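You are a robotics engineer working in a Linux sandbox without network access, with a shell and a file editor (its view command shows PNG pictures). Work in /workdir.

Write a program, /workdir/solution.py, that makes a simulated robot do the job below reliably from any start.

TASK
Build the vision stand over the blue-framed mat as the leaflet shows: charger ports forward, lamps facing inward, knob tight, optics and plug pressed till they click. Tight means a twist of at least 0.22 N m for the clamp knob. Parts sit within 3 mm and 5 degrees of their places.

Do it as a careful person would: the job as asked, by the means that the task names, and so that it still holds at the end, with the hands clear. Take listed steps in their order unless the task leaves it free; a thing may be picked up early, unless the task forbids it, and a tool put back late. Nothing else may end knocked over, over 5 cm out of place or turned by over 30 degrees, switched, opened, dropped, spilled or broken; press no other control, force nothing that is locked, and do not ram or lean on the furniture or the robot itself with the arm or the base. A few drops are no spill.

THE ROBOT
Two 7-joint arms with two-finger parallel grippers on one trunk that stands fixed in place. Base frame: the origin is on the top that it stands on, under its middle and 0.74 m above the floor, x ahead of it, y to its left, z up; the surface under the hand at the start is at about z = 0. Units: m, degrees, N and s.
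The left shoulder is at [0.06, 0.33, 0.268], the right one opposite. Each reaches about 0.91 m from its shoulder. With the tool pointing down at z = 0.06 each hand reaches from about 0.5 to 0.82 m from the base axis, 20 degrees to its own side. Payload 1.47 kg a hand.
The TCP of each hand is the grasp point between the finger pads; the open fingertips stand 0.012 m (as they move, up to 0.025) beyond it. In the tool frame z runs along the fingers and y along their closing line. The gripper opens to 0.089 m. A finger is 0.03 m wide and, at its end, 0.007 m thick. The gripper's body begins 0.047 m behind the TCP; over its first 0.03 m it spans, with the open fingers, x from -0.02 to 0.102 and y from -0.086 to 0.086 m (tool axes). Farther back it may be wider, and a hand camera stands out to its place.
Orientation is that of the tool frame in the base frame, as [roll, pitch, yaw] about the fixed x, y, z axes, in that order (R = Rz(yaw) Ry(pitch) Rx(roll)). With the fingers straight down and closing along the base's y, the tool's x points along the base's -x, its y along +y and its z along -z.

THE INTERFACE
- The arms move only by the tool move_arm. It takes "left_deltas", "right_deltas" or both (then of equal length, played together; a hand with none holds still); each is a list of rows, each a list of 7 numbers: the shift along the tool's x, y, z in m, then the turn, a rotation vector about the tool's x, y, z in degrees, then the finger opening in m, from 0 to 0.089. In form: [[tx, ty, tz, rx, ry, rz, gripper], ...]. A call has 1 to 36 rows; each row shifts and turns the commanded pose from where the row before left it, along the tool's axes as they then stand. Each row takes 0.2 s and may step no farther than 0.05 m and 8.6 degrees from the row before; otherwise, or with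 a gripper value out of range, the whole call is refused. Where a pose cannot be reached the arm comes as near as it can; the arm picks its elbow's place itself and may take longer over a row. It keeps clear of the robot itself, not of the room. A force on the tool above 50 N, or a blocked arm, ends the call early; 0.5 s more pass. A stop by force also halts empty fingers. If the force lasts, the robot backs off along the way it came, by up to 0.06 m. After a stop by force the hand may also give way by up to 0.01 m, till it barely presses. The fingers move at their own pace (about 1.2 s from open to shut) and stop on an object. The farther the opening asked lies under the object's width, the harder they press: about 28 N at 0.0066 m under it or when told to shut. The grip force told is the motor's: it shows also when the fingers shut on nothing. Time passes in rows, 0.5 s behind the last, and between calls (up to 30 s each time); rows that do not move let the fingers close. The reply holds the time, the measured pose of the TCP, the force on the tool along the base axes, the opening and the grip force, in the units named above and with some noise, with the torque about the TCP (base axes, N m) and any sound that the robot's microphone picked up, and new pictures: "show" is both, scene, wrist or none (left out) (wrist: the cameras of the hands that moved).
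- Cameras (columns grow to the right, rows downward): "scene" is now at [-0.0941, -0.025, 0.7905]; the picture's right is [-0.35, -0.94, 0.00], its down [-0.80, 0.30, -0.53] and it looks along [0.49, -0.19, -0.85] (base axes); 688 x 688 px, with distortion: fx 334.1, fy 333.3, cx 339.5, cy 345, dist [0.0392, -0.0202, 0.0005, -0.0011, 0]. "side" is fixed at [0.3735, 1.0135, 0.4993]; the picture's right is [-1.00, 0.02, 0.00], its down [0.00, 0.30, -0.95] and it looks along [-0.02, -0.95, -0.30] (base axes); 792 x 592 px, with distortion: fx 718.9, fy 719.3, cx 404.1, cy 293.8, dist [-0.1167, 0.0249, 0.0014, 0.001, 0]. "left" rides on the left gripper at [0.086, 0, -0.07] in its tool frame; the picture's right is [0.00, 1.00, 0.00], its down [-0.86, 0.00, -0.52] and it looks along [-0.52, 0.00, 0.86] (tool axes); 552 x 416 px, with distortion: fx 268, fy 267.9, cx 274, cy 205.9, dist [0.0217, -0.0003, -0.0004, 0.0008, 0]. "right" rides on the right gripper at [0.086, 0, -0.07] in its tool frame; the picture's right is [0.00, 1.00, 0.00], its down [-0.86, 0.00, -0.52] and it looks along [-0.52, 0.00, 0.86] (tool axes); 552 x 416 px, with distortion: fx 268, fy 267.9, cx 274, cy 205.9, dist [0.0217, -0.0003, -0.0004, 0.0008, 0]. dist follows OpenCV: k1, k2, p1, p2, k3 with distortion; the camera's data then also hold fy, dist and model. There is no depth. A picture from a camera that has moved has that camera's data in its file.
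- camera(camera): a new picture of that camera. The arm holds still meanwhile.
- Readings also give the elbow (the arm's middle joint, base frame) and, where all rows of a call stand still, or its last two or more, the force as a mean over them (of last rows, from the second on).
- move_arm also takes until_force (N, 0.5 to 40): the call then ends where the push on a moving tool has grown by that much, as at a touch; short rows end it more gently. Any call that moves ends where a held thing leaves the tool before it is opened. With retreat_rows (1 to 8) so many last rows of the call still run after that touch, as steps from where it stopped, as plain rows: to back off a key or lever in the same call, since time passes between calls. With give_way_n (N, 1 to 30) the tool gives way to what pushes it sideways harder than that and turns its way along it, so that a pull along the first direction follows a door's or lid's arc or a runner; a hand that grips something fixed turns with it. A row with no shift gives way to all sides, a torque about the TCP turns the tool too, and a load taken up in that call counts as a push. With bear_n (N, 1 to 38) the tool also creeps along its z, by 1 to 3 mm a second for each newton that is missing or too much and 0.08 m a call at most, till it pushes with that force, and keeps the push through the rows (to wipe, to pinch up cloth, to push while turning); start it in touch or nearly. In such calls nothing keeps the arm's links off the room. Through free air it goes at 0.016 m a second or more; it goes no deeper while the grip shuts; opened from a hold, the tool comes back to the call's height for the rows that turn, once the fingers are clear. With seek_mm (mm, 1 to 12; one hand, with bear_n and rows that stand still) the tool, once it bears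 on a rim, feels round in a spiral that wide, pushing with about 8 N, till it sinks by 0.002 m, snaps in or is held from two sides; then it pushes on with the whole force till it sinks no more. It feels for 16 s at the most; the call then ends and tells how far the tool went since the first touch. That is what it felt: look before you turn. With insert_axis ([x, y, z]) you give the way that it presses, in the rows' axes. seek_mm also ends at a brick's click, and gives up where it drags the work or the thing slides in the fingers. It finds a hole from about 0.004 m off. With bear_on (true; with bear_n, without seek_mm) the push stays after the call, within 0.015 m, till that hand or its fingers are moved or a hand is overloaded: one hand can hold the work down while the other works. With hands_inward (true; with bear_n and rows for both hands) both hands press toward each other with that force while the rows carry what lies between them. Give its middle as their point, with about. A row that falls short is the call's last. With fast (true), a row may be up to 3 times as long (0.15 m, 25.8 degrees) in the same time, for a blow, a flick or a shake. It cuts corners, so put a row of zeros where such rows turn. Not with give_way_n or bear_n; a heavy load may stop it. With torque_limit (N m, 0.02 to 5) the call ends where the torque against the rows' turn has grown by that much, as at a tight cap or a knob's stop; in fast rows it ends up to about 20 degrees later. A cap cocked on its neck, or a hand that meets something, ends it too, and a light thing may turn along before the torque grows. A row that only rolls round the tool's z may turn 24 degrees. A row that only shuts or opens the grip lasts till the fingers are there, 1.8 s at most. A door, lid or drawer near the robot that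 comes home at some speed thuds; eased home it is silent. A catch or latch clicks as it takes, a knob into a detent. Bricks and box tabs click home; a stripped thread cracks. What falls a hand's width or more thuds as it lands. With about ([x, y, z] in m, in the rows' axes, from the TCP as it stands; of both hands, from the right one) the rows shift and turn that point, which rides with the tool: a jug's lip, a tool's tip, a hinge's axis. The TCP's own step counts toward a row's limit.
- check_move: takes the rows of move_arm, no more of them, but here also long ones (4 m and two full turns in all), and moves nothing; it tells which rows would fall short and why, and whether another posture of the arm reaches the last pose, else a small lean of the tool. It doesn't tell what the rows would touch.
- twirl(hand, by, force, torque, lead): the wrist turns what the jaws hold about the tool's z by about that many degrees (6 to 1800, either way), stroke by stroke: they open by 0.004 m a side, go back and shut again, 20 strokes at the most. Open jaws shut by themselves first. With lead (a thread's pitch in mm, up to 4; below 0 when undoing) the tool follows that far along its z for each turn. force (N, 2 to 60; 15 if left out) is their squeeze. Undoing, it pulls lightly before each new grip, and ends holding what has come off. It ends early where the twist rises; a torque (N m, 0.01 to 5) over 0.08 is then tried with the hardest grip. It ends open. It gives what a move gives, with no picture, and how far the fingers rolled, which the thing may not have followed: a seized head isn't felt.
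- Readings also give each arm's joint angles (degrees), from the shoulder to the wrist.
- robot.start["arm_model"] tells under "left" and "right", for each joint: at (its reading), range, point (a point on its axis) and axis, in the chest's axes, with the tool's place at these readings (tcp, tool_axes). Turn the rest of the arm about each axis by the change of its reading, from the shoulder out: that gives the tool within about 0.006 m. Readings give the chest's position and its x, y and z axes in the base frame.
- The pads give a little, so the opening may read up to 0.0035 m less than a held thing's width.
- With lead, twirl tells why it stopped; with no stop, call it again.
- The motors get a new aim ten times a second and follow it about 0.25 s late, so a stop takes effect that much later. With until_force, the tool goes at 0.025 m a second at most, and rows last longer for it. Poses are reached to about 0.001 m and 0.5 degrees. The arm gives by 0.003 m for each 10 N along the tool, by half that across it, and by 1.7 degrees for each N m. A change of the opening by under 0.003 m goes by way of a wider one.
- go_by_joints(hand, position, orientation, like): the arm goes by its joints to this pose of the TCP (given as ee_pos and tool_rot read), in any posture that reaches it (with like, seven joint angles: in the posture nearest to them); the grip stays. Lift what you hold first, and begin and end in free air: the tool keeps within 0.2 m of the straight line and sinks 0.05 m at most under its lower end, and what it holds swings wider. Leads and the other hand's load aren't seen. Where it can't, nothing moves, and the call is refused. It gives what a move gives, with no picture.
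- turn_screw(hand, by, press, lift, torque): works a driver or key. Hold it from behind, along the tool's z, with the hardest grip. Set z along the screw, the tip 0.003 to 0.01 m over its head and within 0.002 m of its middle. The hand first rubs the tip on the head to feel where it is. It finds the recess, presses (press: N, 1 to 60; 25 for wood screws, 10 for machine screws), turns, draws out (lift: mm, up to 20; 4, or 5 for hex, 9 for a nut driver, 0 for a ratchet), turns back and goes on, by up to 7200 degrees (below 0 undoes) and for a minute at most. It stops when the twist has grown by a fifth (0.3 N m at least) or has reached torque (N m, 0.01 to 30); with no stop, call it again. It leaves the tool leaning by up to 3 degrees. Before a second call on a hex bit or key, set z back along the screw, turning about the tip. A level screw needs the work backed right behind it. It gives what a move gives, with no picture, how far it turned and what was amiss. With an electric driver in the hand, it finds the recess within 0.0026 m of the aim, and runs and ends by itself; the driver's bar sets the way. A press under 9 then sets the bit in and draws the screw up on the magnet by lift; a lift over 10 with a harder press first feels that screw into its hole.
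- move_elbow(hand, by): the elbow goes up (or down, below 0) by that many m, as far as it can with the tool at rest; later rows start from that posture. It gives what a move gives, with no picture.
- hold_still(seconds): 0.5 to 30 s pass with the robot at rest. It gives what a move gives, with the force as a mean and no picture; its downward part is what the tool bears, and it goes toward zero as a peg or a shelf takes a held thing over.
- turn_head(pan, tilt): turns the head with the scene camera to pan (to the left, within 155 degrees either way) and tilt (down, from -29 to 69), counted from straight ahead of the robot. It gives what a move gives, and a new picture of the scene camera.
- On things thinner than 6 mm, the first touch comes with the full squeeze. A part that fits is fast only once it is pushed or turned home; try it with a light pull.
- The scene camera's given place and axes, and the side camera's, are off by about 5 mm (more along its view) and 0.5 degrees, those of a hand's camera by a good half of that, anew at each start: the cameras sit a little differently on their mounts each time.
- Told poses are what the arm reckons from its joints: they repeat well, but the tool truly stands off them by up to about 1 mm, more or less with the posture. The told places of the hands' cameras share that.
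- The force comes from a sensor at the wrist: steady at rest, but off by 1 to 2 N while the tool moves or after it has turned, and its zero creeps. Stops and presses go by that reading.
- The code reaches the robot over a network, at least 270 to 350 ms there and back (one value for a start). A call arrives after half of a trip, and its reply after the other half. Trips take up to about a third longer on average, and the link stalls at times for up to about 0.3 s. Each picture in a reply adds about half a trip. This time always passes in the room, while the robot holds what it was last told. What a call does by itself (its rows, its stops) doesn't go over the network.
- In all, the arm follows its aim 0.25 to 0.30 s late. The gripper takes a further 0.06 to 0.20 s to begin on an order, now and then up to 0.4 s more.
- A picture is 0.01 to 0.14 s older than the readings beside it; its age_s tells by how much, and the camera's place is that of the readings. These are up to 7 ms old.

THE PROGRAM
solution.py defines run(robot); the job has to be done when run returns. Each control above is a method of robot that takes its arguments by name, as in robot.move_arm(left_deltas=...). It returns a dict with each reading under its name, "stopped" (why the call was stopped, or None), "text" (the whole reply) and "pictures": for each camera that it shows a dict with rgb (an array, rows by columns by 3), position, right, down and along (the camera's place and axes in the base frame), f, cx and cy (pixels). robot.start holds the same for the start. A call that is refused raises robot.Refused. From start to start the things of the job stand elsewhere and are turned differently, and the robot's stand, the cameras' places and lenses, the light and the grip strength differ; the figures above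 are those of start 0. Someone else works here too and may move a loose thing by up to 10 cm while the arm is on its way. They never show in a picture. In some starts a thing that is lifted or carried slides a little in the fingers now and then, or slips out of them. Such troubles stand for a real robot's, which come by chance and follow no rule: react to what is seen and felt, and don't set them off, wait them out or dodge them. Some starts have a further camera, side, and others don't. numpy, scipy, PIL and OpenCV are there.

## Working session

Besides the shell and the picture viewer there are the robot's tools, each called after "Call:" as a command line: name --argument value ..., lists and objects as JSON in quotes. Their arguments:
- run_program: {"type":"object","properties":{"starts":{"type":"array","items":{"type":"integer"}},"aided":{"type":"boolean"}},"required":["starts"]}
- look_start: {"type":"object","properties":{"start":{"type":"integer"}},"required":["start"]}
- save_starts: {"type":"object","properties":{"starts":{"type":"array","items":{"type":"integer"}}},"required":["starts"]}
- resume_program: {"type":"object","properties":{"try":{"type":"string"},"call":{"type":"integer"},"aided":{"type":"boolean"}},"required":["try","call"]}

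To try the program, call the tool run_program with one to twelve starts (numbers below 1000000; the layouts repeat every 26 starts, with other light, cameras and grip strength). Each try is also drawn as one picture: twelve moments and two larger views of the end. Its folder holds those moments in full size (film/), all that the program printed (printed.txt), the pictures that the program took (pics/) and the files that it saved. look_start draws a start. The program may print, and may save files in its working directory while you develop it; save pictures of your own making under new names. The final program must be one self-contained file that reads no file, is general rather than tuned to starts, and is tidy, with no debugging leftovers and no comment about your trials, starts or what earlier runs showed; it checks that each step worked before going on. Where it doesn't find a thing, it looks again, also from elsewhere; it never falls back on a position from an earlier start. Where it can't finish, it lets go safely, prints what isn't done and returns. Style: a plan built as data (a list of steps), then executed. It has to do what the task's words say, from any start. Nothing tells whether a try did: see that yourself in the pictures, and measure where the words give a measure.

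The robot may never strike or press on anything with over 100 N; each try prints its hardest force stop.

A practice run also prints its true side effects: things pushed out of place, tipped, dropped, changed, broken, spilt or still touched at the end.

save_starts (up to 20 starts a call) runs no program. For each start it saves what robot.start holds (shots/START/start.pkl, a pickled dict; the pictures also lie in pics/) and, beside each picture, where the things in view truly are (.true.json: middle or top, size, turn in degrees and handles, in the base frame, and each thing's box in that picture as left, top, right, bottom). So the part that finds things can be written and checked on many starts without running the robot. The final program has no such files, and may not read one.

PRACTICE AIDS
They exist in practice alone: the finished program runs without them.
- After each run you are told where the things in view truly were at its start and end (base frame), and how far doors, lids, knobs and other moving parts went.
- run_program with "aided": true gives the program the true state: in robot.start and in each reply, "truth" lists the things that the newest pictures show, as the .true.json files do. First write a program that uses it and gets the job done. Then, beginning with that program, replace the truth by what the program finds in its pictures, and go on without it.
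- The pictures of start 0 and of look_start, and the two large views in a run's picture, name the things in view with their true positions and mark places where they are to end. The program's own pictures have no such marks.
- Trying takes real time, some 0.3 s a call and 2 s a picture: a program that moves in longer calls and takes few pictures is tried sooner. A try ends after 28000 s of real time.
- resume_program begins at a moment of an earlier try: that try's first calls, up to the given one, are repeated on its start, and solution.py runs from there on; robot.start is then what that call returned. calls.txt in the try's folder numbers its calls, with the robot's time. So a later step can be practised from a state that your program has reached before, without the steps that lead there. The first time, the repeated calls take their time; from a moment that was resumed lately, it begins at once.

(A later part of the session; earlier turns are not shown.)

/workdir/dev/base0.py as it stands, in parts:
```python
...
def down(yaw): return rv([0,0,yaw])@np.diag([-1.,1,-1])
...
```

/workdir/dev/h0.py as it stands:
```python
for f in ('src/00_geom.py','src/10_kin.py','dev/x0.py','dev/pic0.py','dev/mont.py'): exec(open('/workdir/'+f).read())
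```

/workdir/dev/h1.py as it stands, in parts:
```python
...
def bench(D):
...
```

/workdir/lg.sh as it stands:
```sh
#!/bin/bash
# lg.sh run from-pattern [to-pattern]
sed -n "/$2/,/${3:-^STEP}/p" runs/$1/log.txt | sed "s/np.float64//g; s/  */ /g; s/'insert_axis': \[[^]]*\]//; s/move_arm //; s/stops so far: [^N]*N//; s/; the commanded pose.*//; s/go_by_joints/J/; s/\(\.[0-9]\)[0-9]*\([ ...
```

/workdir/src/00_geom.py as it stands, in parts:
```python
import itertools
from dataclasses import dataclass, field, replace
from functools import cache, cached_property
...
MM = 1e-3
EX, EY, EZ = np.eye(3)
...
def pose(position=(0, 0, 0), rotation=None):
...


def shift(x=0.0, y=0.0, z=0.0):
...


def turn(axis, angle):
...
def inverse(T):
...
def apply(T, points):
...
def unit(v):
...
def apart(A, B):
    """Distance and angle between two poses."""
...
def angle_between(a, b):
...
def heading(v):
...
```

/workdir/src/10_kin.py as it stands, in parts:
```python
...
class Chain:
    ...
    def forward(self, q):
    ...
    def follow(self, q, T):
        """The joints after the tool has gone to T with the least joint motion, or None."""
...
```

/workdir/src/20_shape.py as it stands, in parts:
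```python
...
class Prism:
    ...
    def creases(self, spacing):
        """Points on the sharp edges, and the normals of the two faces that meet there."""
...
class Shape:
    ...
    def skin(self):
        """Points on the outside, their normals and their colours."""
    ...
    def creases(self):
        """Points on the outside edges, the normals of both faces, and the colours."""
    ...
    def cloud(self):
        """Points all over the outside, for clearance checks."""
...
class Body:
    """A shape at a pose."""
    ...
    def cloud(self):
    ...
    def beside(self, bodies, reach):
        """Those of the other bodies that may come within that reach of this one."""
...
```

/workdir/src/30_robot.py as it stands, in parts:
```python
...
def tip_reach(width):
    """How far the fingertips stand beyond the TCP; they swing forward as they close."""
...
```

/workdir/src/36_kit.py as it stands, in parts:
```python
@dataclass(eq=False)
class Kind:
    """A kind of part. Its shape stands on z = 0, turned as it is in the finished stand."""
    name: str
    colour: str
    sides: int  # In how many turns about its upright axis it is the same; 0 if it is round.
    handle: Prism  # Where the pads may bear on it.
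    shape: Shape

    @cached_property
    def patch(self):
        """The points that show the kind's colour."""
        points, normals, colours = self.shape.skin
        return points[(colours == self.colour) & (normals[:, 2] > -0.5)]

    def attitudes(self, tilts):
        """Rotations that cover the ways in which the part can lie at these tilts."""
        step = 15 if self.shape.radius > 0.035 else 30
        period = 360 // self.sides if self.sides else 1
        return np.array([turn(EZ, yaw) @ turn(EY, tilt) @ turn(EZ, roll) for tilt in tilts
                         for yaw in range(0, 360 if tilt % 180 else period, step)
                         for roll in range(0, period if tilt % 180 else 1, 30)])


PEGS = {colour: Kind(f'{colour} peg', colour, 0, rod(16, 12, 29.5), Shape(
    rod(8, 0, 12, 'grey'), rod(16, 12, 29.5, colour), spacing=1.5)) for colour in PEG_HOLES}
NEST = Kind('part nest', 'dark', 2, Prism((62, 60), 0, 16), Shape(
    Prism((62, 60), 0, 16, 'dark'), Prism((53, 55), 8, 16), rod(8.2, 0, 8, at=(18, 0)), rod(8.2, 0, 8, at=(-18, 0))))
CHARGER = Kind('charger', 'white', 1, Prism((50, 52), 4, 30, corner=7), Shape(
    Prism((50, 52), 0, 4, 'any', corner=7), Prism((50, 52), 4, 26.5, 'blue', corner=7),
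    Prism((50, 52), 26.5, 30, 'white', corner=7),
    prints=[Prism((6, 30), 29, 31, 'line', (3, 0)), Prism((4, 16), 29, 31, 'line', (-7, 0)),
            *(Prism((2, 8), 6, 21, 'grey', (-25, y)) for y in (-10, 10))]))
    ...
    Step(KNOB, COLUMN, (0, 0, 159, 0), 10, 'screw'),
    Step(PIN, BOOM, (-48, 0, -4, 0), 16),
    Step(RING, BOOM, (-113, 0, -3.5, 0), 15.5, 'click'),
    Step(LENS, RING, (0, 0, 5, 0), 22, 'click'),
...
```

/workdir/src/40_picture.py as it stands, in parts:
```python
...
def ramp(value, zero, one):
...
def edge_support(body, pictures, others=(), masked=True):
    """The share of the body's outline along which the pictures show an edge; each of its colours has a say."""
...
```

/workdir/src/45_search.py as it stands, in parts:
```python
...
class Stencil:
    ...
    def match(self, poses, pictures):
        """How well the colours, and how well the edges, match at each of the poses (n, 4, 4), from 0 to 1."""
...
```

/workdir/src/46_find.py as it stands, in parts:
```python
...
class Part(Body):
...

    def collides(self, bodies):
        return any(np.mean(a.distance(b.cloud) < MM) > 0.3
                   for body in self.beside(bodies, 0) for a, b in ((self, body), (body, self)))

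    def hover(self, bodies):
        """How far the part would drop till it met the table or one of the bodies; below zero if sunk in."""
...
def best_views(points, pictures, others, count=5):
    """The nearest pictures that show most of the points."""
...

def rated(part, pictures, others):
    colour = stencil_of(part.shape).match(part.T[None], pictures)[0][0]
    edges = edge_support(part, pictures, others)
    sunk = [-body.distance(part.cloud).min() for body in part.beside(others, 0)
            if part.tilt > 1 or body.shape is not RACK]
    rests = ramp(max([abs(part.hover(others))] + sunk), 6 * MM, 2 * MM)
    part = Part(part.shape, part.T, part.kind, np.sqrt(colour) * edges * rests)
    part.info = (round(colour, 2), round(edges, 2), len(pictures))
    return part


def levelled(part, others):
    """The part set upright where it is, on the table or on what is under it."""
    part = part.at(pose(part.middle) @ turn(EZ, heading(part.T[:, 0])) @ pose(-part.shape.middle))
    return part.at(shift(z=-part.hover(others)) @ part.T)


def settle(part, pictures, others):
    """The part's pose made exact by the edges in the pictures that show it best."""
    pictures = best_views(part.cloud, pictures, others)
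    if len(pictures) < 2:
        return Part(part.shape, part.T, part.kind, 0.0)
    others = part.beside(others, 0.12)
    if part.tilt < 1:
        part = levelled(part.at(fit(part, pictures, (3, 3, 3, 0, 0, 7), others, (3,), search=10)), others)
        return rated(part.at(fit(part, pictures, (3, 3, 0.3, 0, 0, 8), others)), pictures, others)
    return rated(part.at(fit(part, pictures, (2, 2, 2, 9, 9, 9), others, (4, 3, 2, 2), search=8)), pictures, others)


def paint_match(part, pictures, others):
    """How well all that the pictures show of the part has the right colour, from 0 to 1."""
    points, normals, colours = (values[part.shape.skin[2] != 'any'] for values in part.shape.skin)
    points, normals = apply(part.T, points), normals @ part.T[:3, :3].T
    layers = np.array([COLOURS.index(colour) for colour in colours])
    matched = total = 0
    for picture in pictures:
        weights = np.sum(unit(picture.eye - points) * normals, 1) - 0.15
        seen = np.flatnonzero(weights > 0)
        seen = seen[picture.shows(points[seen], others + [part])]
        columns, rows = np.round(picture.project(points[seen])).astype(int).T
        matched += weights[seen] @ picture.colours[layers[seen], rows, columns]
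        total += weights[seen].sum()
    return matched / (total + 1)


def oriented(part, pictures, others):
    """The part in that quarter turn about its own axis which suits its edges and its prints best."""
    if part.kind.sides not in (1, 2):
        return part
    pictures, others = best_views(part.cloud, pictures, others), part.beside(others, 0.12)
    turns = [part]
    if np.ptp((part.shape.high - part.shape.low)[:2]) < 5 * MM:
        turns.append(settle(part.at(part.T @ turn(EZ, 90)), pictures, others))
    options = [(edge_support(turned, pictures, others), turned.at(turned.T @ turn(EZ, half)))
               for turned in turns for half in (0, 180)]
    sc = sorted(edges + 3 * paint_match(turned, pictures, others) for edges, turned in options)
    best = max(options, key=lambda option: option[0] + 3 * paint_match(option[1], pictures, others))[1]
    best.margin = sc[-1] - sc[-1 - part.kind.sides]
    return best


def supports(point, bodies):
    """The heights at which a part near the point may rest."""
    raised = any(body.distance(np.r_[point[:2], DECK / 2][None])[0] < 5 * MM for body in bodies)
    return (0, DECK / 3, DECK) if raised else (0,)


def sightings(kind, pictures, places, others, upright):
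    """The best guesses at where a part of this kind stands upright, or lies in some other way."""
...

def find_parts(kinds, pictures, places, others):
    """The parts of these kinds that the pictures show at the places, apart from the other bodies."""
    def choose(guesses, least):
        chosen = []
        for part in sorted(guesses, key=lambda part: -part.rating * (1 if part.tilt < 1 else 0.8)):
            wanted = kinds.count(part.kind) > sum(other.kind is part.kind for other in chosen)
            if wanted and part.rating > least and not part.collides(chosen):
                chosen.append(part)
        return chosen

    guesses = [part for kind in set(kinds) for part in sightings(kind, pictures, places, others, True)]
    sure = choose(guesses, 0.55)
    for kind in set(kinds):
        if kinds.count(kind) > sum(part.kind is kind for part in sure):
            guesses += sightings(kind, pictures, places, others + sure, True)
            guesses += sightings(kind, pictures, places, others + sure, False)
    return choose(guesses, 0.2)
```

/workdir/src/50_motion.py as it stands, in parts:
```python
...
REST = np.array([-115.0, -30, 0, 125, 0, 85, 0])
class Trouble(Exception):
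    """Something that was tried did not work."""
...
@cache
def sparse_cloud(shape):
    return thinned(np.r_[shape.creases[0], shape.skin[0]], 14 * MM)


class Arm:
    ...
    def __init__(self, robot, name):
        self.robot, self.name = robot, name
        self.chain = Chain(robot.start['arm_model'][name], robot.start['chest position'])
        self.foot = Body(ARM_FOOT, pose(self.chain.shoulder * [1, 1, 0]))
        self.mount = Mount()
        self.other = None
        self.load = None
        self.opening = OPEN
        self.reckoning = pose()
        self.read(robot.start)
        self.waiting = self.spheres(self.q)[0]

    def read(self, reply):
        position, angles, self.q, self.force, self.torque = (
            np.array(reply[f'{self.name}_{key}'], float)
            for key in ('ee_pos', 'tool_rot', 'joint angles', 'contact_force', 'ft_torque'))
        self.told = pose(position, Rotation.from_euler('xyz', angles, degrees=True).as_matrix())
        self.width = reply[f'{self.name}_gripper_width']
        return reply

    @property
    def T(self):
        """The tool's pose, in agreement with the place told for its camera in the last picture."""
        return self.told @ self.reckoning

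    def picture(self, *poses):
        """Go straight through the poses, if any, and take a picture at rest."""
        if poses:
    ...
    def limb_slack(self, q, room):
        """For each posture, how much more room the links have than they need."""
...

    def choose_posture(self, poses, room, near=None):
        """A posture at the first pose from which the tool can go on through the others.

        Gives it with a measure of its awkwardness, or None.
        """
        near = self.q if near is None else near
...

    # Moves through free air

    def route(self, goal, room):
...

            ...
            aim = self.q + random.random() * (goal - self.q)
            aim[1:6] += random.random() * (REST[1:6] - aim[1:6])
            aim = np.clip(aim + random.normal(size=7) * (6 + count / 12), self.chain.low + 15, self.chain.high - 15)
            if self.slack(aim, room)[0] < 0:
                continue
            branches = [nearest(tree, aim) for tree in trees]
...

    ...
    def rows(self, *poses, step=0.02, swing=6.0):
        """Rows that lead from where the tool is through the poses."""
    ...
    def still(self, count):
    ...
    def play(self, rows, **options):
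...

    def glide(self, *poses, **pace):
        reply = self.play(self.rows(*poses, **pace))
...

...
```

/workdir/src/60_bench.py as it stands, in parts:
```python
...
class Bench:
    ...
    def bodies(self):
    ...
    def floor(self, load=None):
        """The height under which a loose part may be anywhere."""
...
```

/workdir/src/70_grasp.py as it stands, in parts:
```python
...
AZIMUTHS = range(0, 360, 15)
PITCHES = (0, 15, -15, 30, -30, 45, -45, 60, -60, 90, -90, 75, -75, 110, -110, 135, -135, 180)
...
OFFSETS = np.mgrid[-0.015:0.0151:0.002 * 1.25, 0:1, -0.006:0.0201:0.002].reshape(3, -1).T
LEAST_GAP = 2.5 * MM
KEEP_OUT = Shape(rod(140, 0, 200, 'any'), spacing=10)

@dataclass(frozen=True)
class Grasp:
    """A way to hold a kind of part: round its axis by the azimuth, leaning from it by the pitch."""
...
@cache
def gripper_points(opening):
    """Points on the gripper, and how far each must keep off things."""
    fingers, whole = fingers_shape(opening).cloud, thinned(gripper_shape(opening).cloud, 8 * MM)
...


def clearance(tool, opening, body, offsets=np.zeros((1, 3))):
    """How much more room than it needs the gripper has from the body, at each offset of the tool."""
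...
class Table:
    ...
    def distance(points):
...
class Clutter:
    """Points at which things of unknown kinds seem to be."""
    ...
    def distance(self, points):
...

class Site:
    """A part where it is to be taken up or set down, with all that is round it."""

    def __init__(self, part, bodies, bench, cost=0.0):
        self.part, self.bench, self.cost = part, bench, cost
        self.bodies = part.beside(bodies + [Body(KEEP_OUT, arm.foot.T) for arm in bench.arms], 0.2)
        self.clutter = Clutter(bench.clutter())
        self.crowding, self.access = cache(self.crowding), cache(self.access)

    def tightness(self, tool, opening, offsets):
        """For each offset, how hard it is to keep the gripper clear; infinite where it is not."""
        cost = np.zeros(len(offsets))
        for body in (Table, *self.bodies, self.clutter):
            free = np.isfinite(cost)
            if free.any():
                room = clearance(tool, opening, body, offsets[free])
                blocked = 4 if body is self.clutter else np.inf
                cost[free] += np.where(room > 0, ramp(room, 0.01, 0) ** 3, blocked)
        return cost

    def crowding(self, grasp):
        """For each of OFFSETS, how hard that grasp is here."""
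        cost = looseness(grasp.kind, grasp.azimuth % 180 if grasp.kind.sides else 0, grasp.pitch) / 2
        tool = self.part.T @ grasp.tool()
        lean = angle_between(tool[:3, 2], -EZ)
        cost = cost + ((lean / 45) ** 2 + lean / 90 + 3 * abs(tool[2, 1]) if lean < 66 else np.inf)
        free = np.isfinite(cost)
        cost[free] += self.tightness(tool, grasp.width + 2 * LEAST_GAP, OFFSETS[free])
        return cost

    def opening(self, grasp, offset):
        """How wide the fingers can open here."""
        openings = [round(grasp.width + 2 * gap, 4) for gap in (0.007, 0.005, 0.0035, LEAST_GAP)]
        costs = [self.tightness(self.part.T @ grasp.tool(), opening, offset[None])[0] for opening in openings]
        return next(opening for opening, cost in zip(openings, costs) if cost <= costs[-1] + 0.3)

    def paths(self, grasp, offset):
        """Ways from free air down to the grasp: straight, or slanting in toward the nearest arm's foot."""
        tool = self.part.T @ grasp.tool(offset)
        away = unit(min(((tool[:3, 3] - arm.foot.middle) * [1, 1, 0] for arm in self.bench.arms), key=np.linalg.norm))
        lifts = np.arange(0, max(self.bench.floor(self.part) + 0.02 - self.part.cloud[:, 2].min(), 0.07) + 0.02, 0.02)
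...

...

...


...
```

View /workdir/pics/a.png

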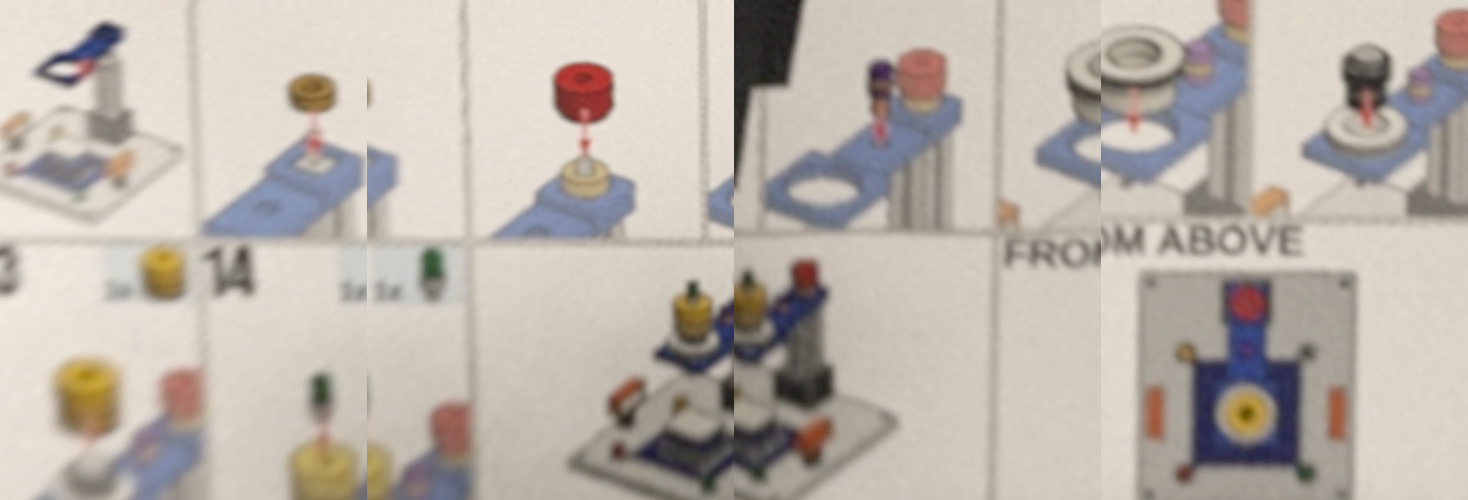

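```bash
cd /workdir && cp -r src /tmp/src_v1 && python3 - <<'E'
import re
def sub(f,a,b,n=1):
    s=open(f).read(); assert a in s,(f,a); open(f,'w').write(s.replace(a,b,n))
def between(f,a,b,new):
    s=open(f).read(); i=s.index(a); j=s.index(b,i) if b else len(s); open(f,'w').write(s[:i]+new+s[j:])
open('dev/ed.py','w').write('''def sub(f,a,b,n=1):
    f='/workdir/'+f; s=open(f).read(); assert a in s,(f,a); open(f,'w').write(s.replace(a,b,n))
def between(f,a,b,new):
    f='/workdir/'+f; s=open(f).read(); i=s.index(a); j=s.index(b,i) if b else len(s); open(f,'w').write(s[:i]+new+s[j:])
''')
sub('src/00_geom.py','import itertools\n','import heapq\nimport itertools\nfrom collections import Counter\nfrom contextlib import suppress\n')

# ---- motion
f='src/50_motion.py'
sub(f,'''@cache
def sparse_cloud''','''def wrist_flip(q):
    """0 for postures with the wrist the usual way round, else the way in which it is rolled over."""
    return np.sign(q[..., 4]) * ((q[..., 5] < 0) & (abs(q[..., 4]) > 90))


@cache
def sparse_cloud''')
sub(f,'''        self.reckoning = pose()
''','''        self.reckoning = pose()
        self.sounds, self.way_in = [], []
''')
sub(f,'''        self.width = reply[f'{self.name}_gripper_width']
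        return reply
''','''        self.width = reply[f'{self.name}_gripper_width']
        if reply.get('heard'):
            self.sounds.append(reply['heard'])
        return reply

    @property
    def holding(self):
        """Whether something keeps the fingers from closing as far as they were told to."""
        return self.width > self.opening + 2.5 * MM
''')
between(f,'    def choose_posture','    # Moves through free air','''    def trace(self, q, poses, room):
        """The posture that the arm ends in if its tool goes through the poses, or None if it cannot."""
        path = [q]
        for T in poses:
            path.append(self.chain.follow(path[-1], T))
            if path[-1] is None or abs(path[-1] - path[-2]).max() > 50:
                return None
        return path[-1] if self.limb_slack(np.array(path), room).min() > 0 else None

    def postures(self, poses, room, flip=None):
        """Postures at the first pose from which the tool can go on through the others, the best first.

        Each comes with a measure of its awkwardness.
        """
        options = self.chain.postures(poses[-1], 7.0)
        options = options if flip is None else options[wrist_flip(options) == flip]
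        if not len(options):
            return
        slack = self.limb_slack(options, room)
        ends = np.minimum(options - self.chain.low, self.chain.high - options)
        awkward = (2 * ramp(slack, 0.02, 0) + np.sum(ramp(ends, 20, 0) ** 2, 1) + ramp(options[:, 3], 55, 25)
                   + 0.5 * ramp(abs(options[:, 1]), 12, 0) + 0.5 * ramp(abs(options[:, 5]), 15, 0)
                   + 2 * ramp(options[:, 3], 155, 172) + 2 * ramp(options[:, 1], -55, -90)
                   + ramp(abs(options[:, 0]), 115, 160) + np.sum((options[:, [2, 4]] / 120) ** 2, 1))
        travel = np.linalg.norm((options - self.q) * self.PACE, axis=1) / 250
        for index in [i for i in np.argsort(awkward + travel) if slack[i] > 0][:12:2]:
            if (q := self.trace(options[index], poses[-2::-1], room)) is not None:
                yield q, awkward[index]

''')
sub(f,'''            aim[1:6] += random.random() * (REST[1:6] - aim[1:6])
            aim = np.clip(aim + random.normal(size=7) * (6 + count / 12), self.chain.low + 15, self.chain.high - 15)
            if self.slack(aim, room)[0] < 0:
''','''            if self.load:
                aim = self.chain.follow(aim, pose(0.08 * (random.normal(size=3) + EZ)) @ self.chain.forward(aim))
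            else:
                aim[1:6] += random.random() * (REST[1:6] - aim[1:6])
                aim = np.clip(aim + random.normal(size=7) * (6 + count / 12), self.chain.low + 15, self.chain.high - 15)
            if aim is None or self.slack(aim, room)[0] < 0:
''')
between(f,'    def glide','','''    def glide(self, *poses, rest=0, **pace):
        reply = self.play(self.rows(*poses, **pace) + self.still(rest))
        if reply['stopped'] or 'out of reach' in reply['text']:
            raise Trouble(f'the {self.name} arm fell short: {reply["stopped"] or "out of reach"}')

    def feel(self, *poses, force, step):
        """Go slowly through the poses till the tool meets something."""
        self.play(self.rows(*poses, step=step), until_force=force)

    def withdraw(self):
        """Go back up the way that the tool came down."""
        way, self.way_in = [T for T in self.way_in[::-1] if T[2, 3] > self.T[2, 3] + 0.012], []
        if way:
            self.glide(shift(z=0.01) @ self.T, *way)

    def grip(self, opening):
        self.opening = float(np.clip(opening, 0, OPEN))
        self.play(self.still(3))


''')

# ---- find
f='src/46_find.py'
between(f,'@dataclass(eq=False)\nclass Part','    def collides','''@dataclass(eq=False)
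class Part(Body):
    """A part as it was seen, how well the pictures bore it out, and those pictures."""
    kind: Kind
    rating: float = 1.0
    pictures: tuple = ()

    @property
    def tilt(self):
        return angle_between(self.T[:3, 2], EZ)

    @property
    def top_side(self):
        """The normal, in the part's axes, of that side of it which is most nearly on top."""
        up = self.T[2, :3]
        return unit(up * (abs(up) == abs(up).max() if self.kind.sides or abs(up[2]) > 0.75 else [1, 1, 0]))

    @property
    def level(self):
        return angle_between(self.top_side, self.T[2, :3]) < 1

    def at(self, T):
        return replace(self, T=T)

    def off(self, T):
        """By what distance and angle the part is off that pose, as far as its symmetry lets one tell."""
        period = 360 / self.kind.sides if self.kind.sides else 1e-3
        spin = heading((inverse(T) @ self.T)[:, 0]) % period
        return (np.linalg.norm(self.middle - self.at(T).middle),
                max(angle_between(self.T[:3, 2], T[:3, 2]), min(spin, period - spin)))

''')
between(f,'def rated','def paint_match','''def rated(part, pictures, others):
    colour = stencil_of(part.shape).match(part.T[None], pictures)[0][0]
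    edges = edge_support(part, pictures, others)
    sunk = [-body.distance(part.cloud).min() for body in part.beside(others, 0)
            if part.tilt > 1 or body.shape is not RACK]
    rests = ramp(max([abs(part.hover(others))] + sunk), 6 * MM, 2 * MM)
    return replace(part, rating=np.sqrt(colour) * edges * rests, pictures=tuple(pictures))


def levelled(part):
    """The part turned about its middle till its top side is level."""
    up = part.T[2, :3]
    square = turn(unit(np.cross(part.top_side, up)), angle_between(part.top_side, up))
    return part.at(part.T @ pose(part.shape.middle) @ square @ pose(-part.shape.middle))


def settle(part, pictures, others):
    """The part's pose made exact by the edges in the pictures that show it best."""
    def resting(part):
        return part.at(shift(z=-part.hover(others)) @ part.T)

    pictures, others = best_views(part.cloud, pictures, others), part.beside(others, 0.12)
    options = [replace(part, rating=0.0)]
    if len(pictures) > 1:
        if part.tilt > 1:
            part = part.at(fit(part, pictures, (2, 2, 2, 9, 9, 9), others, (4, 3, 2, 2), search=8))
            options.append(rated(part, pictures, others))
            part = levelled(part)
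        part = resting(part.at(fit(part, pictures, (3, 3, 3, 0, 0, 7), others, (3,), search=10)))
        options.append(rated(part.at(fit(part, pictures, (3, 3, 0.3, 0, 0, 8), others)), pictures, others))
    return max(options, key=lambda option: option.rating * (1 if option.level else 0.8))


''')
between(f,'    sc = sorted(edges','def supports','''    return max(options, key=lambda option: option[0] + 3 * paint_match(option[1], pictures, others))[1]


''')
between(f,'def find_parts','','''def find_parts(kinds, pictures, places, others, mistakes=()):
    """The parts of these kinds that the pictures show at the places, apart from the other bodies.

    A guess counts for less where an earlier one has turned out to be a mistake.
    """
    def guess(kind, others, upright):
        for part in sightings(kind, pictures, places, others, upright):
            doubts = sum(old.kind is kind and part.off(old.T)[0] < 8 * MM for old in mistakes)
            yield replace(part, rating=part.rating * 0.75 ** doubts)

    def choose(least):
        chosen = []
        for part in sorted(guesses, key=lambda part: -part.rating * (1 if part.tilt < 1 else 0.8)):
            wanted = kinds.count(part.kind) > sum(other.kind is part.kind for other in chosen)
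            if wanted and part.rating > least and not part.collides(chosen):
                chosen.append(part)
        return chosen

    guesses = [part for kind in Counter(kinds) for part in guess(kind, others, True)]
    sure = choose(0.55)
    for kind in Counter(kinds) - Counter(part.kind for part in sure):
        guesses += [*guess(kind, others + sure, False), *(guess(kind, others + sure, True) if sure else ())]
    return choose(0.2)


''')

# ---- grasp
f='src/70_grasp.py'
between(f,'@dataclass(frozen=True)\nclass Grasp','@cache\ndef gripper_points','''def slackness(face):
    """For each of OFFSETS, how poorly a pad holds a face, whose points are given in the tool's axes."""
    x, _, z = np.moveaxis(face - OFFSETS[:, None], -1, 0)
    inside = np.min([PAD_WIDTH * MM / 2 - abs(x), -z, PAD_LENGTH * MM + z], 0)
    weights = ramp(inside, 0, MM) + 1e-9
    weights /= weights.sum(1, keepdims=True)
    spread = np.sqrt(np.maximum(weights @ np.sum(face ** 2, 1) - np.sum((weights @ face) ** 2, 1), 0))
    cost = (2 * ramp(spread, 4.2 * MM, MM) + 1.5 * ramp(inside.max(1), 13 * MM, 3 * MM)
            + abs(OFFSETS[:, 0]) / 0.02 + abs(OFFSETS[:, 2] - 0.01) / 0.05)
    return np.where(inside.max(1) > 2.4 * MM, cost, np.inf)


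@dataclass(frozen=True)
class Grasp:
    """A way to hold a kind of part by its handle: round its axis by the azimuth, leaning from it by the pitch."""
    kind: Kind
    azimuth: int
    pitch: int
    exact = True

    @property
    def width(self):
        return round(2 * self.kind.handle.half[int(self.azimuth % 180 == 0)], 4)

    @cache
    def frame(self):
        """The middle of what is held, with the tool's axes, in the part's frame."""
        handle = self.kind.handle
        return (shift(*handle.at, (handle.bottom + handle.top) / 2) @ turn(EZ, self.azimuth) @ DOWN
                @ turn(EY, self.pitch))

    def tool(self, offset=(0, 0, 0)):
        """The tool's pose in the part's frame."""
        return self.frame() @ pose(offset - tip_reach(self.width) * EZ)

    def twins(self):
        """The grasps that the part's symmetry makes the same as this one."""
        period = 360 // self.kind.sides if self.kind.sides else AZIMUTHS.step
        return [replace(self, azimuth=azimuth) for azimuth in range(self.azimuth % period, 360, period)]

    def faces(self):
        handle = self.kind.handle
        flat, half = handle.half[int(self.azimuth % 180 != 0)] - handle.corner, (handle.top - handle.bottom) / 2
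        face = np.mgrid[-flat:flat + 1e-6:MM, 0:1, -half:half + 1e-6:MM].reshape(3, -1).T
        return [apply(turn(EY, -self.pitch), face)]

    @cache
    def looseness(self):
        """For each of OFFSETS, how poorly the pads hold; infinite where the gripper is in the part's way."""
        clear = clearance(self.tool(), self.width + 2 * LEAST_GAP, Body(self.kind.shape, pose()), OFFSETS)
        return np.where(clear > 0, np.mean([slackness(face) for face in self.faces()], 0), np.inf)


@dataclass(frozen=True)
class Pinch(Grasp):
    """A hold from straight above on whatever the pads meet of a part. It may turn the part a little."""
    part: Part
    exact = False

    @cached_property
    def touch(self):
        """The frame of the hold, and the points that each pad meets first in that frame."""
        frame = inverse(self.part.T) @ pose(self.part.cloud.mean(0)) @ turn(EZ, self.azimuth) @ DOWN
        points = apply(inverse(frame), np.r_[self.kind.shape.skin[0], self.kind.shape.creases[0]])
        points = points[abs(points[:, 0]) < PAD_WIDTH * MM / 2]
        faces = [points[side * points[:, 1] > np.max(side * points[:, 1]) - 0.3 * MM] for side in (1, -1)]
        middle = np.mean([face.mean(0) for face in faces], 0)
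        return frame @ pose(middle), [face - middle for face in faces]

    @property
    def width(self):
        return round(2 * self.faces()[0][:, 1].max(), 3)

    def frame(self):
        return self.touch[0]

    def faces(self):
        return self.touch[1]

    def twins(self):
        return [self]


def grasps_of(part):
    kind = part.kind
    grasps = [Grasp(kind, azimuth, pitch) for pitch in PITCHES for azimuth in AZIMUTHS[::6 if kind.sides else 1]]
    pinches = [Pinch(kind, azimuth, 0, part.at(part.T)) for azimuth in range(0, 360, 6)]
    return grasps + [pinch for pinch in pinches if pinch.width < OPEN - 2 * LEAST_GAP]


''')
between(f,'class Site:','','''class Site:
    """A part where it is to be taken up or set down, with all that is round it."""

    def __init__(self, part, bodies, bench, cost=0.0, exact=True):
        self.part, self.bench, self.cost, self.exact = part, bench, cost, exact
        self.bodies = part.beside(bodies + [Body(KEEP_OUT, arm.foot.T) for arm in bench.arms], 0.2)
        self.lean, self.crowding, self.paths, self.access = map(cache, (self.lean, self.crowding, self.paths, self.access))

    @cached_property
    def room(self):
        return self.bench.room(floor=0.012)

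    @cached_property
    def clutter(self):
        return Clutter(self.bench.clutter())

    def lean(self, grasp):
        """How hard the tool's lean makes that grasp here."""
        _, across, along = self.part.T[2, :3] @ grasp.frame()[:3, :3]
        lean = np.degrees(np.arccos(np.clip(-along, -1, 1)))
        return (lean / 45) ** 2 + lean / 90 + 3 * abs(across) if lean < 66 and abs(across) < 0.65 else np.inf

    def tightness(self, tool, opening, offsets):
        """For each offset, how hard it is to keep the gripper clear; infinite where it is not."""
        cost = np.zeros(len(offsets))
        for body in (Table, *self.bodies, self.clutter):
            free = np.isfinite(cost)
            if free.any():
                room = clearance(tool, opening, body, offsets[free])
                blocked = 4 if body is self.clutter else np.inf
                cost[free] += np.where(room > 0, ramp(room, 0.01, 0) ** 3, blocked)
        return cost

    def crowding(self, grasp):
        """For each of OFFSETS, how hard that grasp is here."""
        cost = grasp.twins()[0].looseness() / 2 + self.lean(grasp)
        free = np.isfinite(cost)
        cost[free] += self.tightness(self.part.T @ grasp.tool(), grasp.width + 2 * LEAST_GAP, OFFSETS[free])
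        return cost

    def opening(self, grasp, index):
        """How wide the fingers can open here."""
        openings = [round(min(grasp.width + 2 * gap, OPEN), 4) for gap in (0.007, 0.005, 0.0035, LEAST_GAP)]
        costs = [self.tightness(self.part.T @ grasp.tool(), opening, OFFSETS[[index]])[0] for opening in openings]
        return next(opening for opening, cost in zip(openings, costs) if cost <= costs[-1] + 0.3)

    def paths(self, grasp, index):
        """Ways from free air down to the grasp: straight, or slanting in toward the nearest arm's foot."""
        tool = self.part.T @ grasp.tool(OFFSETS[index])
        away = unit(min(((tool[:3, 3] - arm.foot.middle) * [1, 1, 0] for arm in self.bench.arms), key=np.linalg.norm))
        lifts = np.arange(0, max(self.bench.floor(self.part) + 0.02 - self.part.cloud[:, 2].min(), 0.07) + 0.02, 0.02)
        paths = [[pose(lift * EZ + max(lift - 0.02, 0) * slant * away) @ tool for lift in lifts[::-1]]
                 for slant in (0, 0.4, 0.9)]
        return [path for path in paths if all(
            clearance(tool, grasp.width + 2 * LEAST_GAP, body, (inverse(tool) @ path)[:-1, :3, 3]).min() > 0
            for body in self.bodies)]

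    def access(self, arm, flip, grasp, index):
        """The arm's way down to the grasp: how awkward it is, and its poses."""
        for path in self.paths(grasp, index):
            for _, awkward in arm.postures(path, self.room, flip):
                return awkward, path
        return np.inf, None


@dataclass
class Move:
    """One arm takes a part from one site to another. The two grasps are the same to a symmetric part."""
    cost: float
    arm: Arm
    flip: int
    index: int
    source: Site
    take: Grasp
    target: Site
    give: Grasp


def choose_move(source, targets, handicaps, failed, limit):
    """The easiest move from the source to one of the targets, or None.

    The search goes on from the most hopeful of the choices made so far; each open choice adds a guess.
    """
    def takes():
        for take in grasps_of(source.part):
            yield source.lean(take) + min(target.cost for target in targets) + 2.2, gives(take)

    def gives(take):
        for target in targets:
            for give in take.twins() if take.exact or not target.exact else ():
                yield source.crowding(take).min() + target.lean(give) + target.cost + 1.7, hands(take, target, give)

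    def hands(take, target, give):
        costs = source.crowding(take) + target.crowding(give) + target.cost
        for (arm, handicap), flip in itertools.product(handicaps.items(), (0, 1, -1)):
            move = Move(costs.min() + handicap + abs(flip), arm, flip, costs.argmin(), source, take, target, give)
            yield move.cost + 1.2, reaches(move, [(source, take), (target, give)])

    def reaches(move, ends):
        (site, grasp), *rest = ends
        tool = site.part.T @ grasp.tool(OFFSETS[move.index])
        alike = sum(arm is move.arm and np.all(np.less(apart(tool, T), (0.02, 20))) for arm, T in failed)
        move.cost += site.access(move.arm, move.flip, grasp, move.index)[0] + 1.5 * alike
        yield move.cost + 0.6 * len(rest), reaches(move, rest) if rest else move

    queue, order = [(0, 0, takes())] if targets else [], itertools.count(1)
    while queue:
        choice = heapq.heappop(queue)[2]
        if isinstance(choice, Move):
            return choice
        for estimate, following in choice:
            if estimate < limit:
                heapq.heappush(queue, (estimate, next(order), following))
    return None


''')
sub('src/36_kit.py',"(-48, 0, -4, 0), 16)","(-48, 0, -4, 0), 16, 'click')")
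sub('src/36_kit.py',"15.5, 'click')","15.5)")
E
W=200 ./lg.sh 014_start11 "STEP clamp knob" "STEP purple" | grep -v " J " | sed 's/M \[[^]]*\]//' | tail -22;  grep -h "heard" runs/01[4-8]*/log.txt | grep -o "heard: [a-z, ]*" | sort | uniq -c
```

```text
width -0.0004000000000000045
 #321 l 9r t 830.6 p [540.2 178. 132.2] F [ 0. 0. -0.3]  w 33.6 22.2 
 #323 l 5r t 834.6 p [ 447.4 -103.8 231.4] F [0.1 2.2 1.2]  w 33.6 22.1 
 #324 l 1r {'show': 'wrist'} t 835.7 p [ 447.2 -103.8 231.4] F [0.3 2.2 1. ]  w 33.6 22.9 
host [-0.06 0.97 -0.01 -0.01 -0. 0. ] 0.3
held [-0.58 0.25 0.13] 0.3 0.87
 #325 l 1r t 837.2 p [ 448.1 -103.3 220.2] F [0.2 2.2 1. ]  w 33.6 22.7 
 #326 l 11r {'until_force': 4} t 839.6 p [ 448.1 -104. 214. ] F [-0.1 -0.4 0.8]  w 33.6 22.4  stopped in row 8 (left hand): the force on the tool changed by as much as was asked
short [ 0.26 -0.91 7.26]
 #327 l 5r {'bear_n': 6} t 841.5 p [ 448.7 -104.3 213.8] F [-0.2 0.1 5.8]  w 33.6 22.9 
 #328 twirl l {'by': 1800, 'force': 20, 'torque': 0.35, 'lead': 1.25} t 904.6 p [ 447.8 -104.4 211.6] F [0.3 1.1 0.9]  w 50.0 0.0  fingers rolled: 930.0 strokes: 6
short [ 0.08 -0.78 4.84]
 #329 twirl l {'by': 1800, 'force': 20, 'torque': 0.35, 'lead': 1.25} t 969.3 p [ 447.8 -103.1 209.3] F [0.3 1.6 1.6]  w 50.0 0.0  fingers rolled: 920.0 strokes: 6
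short [0.3 0.8 2.54]
 #330 twirl l {'by': 1800, 'force': 20, 'torque': 0.35, 'lead': 1.25} t 1006.5 p [ 447.5 -103.3 208.4] F [-0.4 -0.5 0.2]  w 49.2 0.0  fingers rolled: 310.0 strokes: 4 stopped: the t
short [-0.32 -0.41 1.66]
 #331 l 1r t 1008.1 p [ 447.5 -103.4 208.3] F [-0.3 -0.6 0. ]  w 48.0 0.0 
 #332 l 3r t 1009.6 p [ 447.6 -102.9 253.5] F [-0.3 -0.4 -0.4]  w 48.0 0.1 
 #333 l 1r {'show': 'wrist'} t 1010.6 p [ 447.8 -103.3 253.7] F [-0.2 -0.7 0. ]  w 48.0 0.0 
seated [ 0.14 -1.34 -1.93 0.02 -0.06 -0. ] [ 446.98 -102.87 185.92] ('TRUE', [0.447, -0.105, 0.186], 174.0, 0, [0.175, 0.197])
 #334 l 2r t 1012.1 p [ 447.9 -103.8 286. ] F [ 0.1 -0.3 0.1]  w 48.0 0.1 
STEP purple pin 1.2 left 0 0 [0. 0. 4.]
      2 heard: snap
      2 heard: snap stopped in row 
      1 heard: snap stops so far
      1 heard: snap, pop
```

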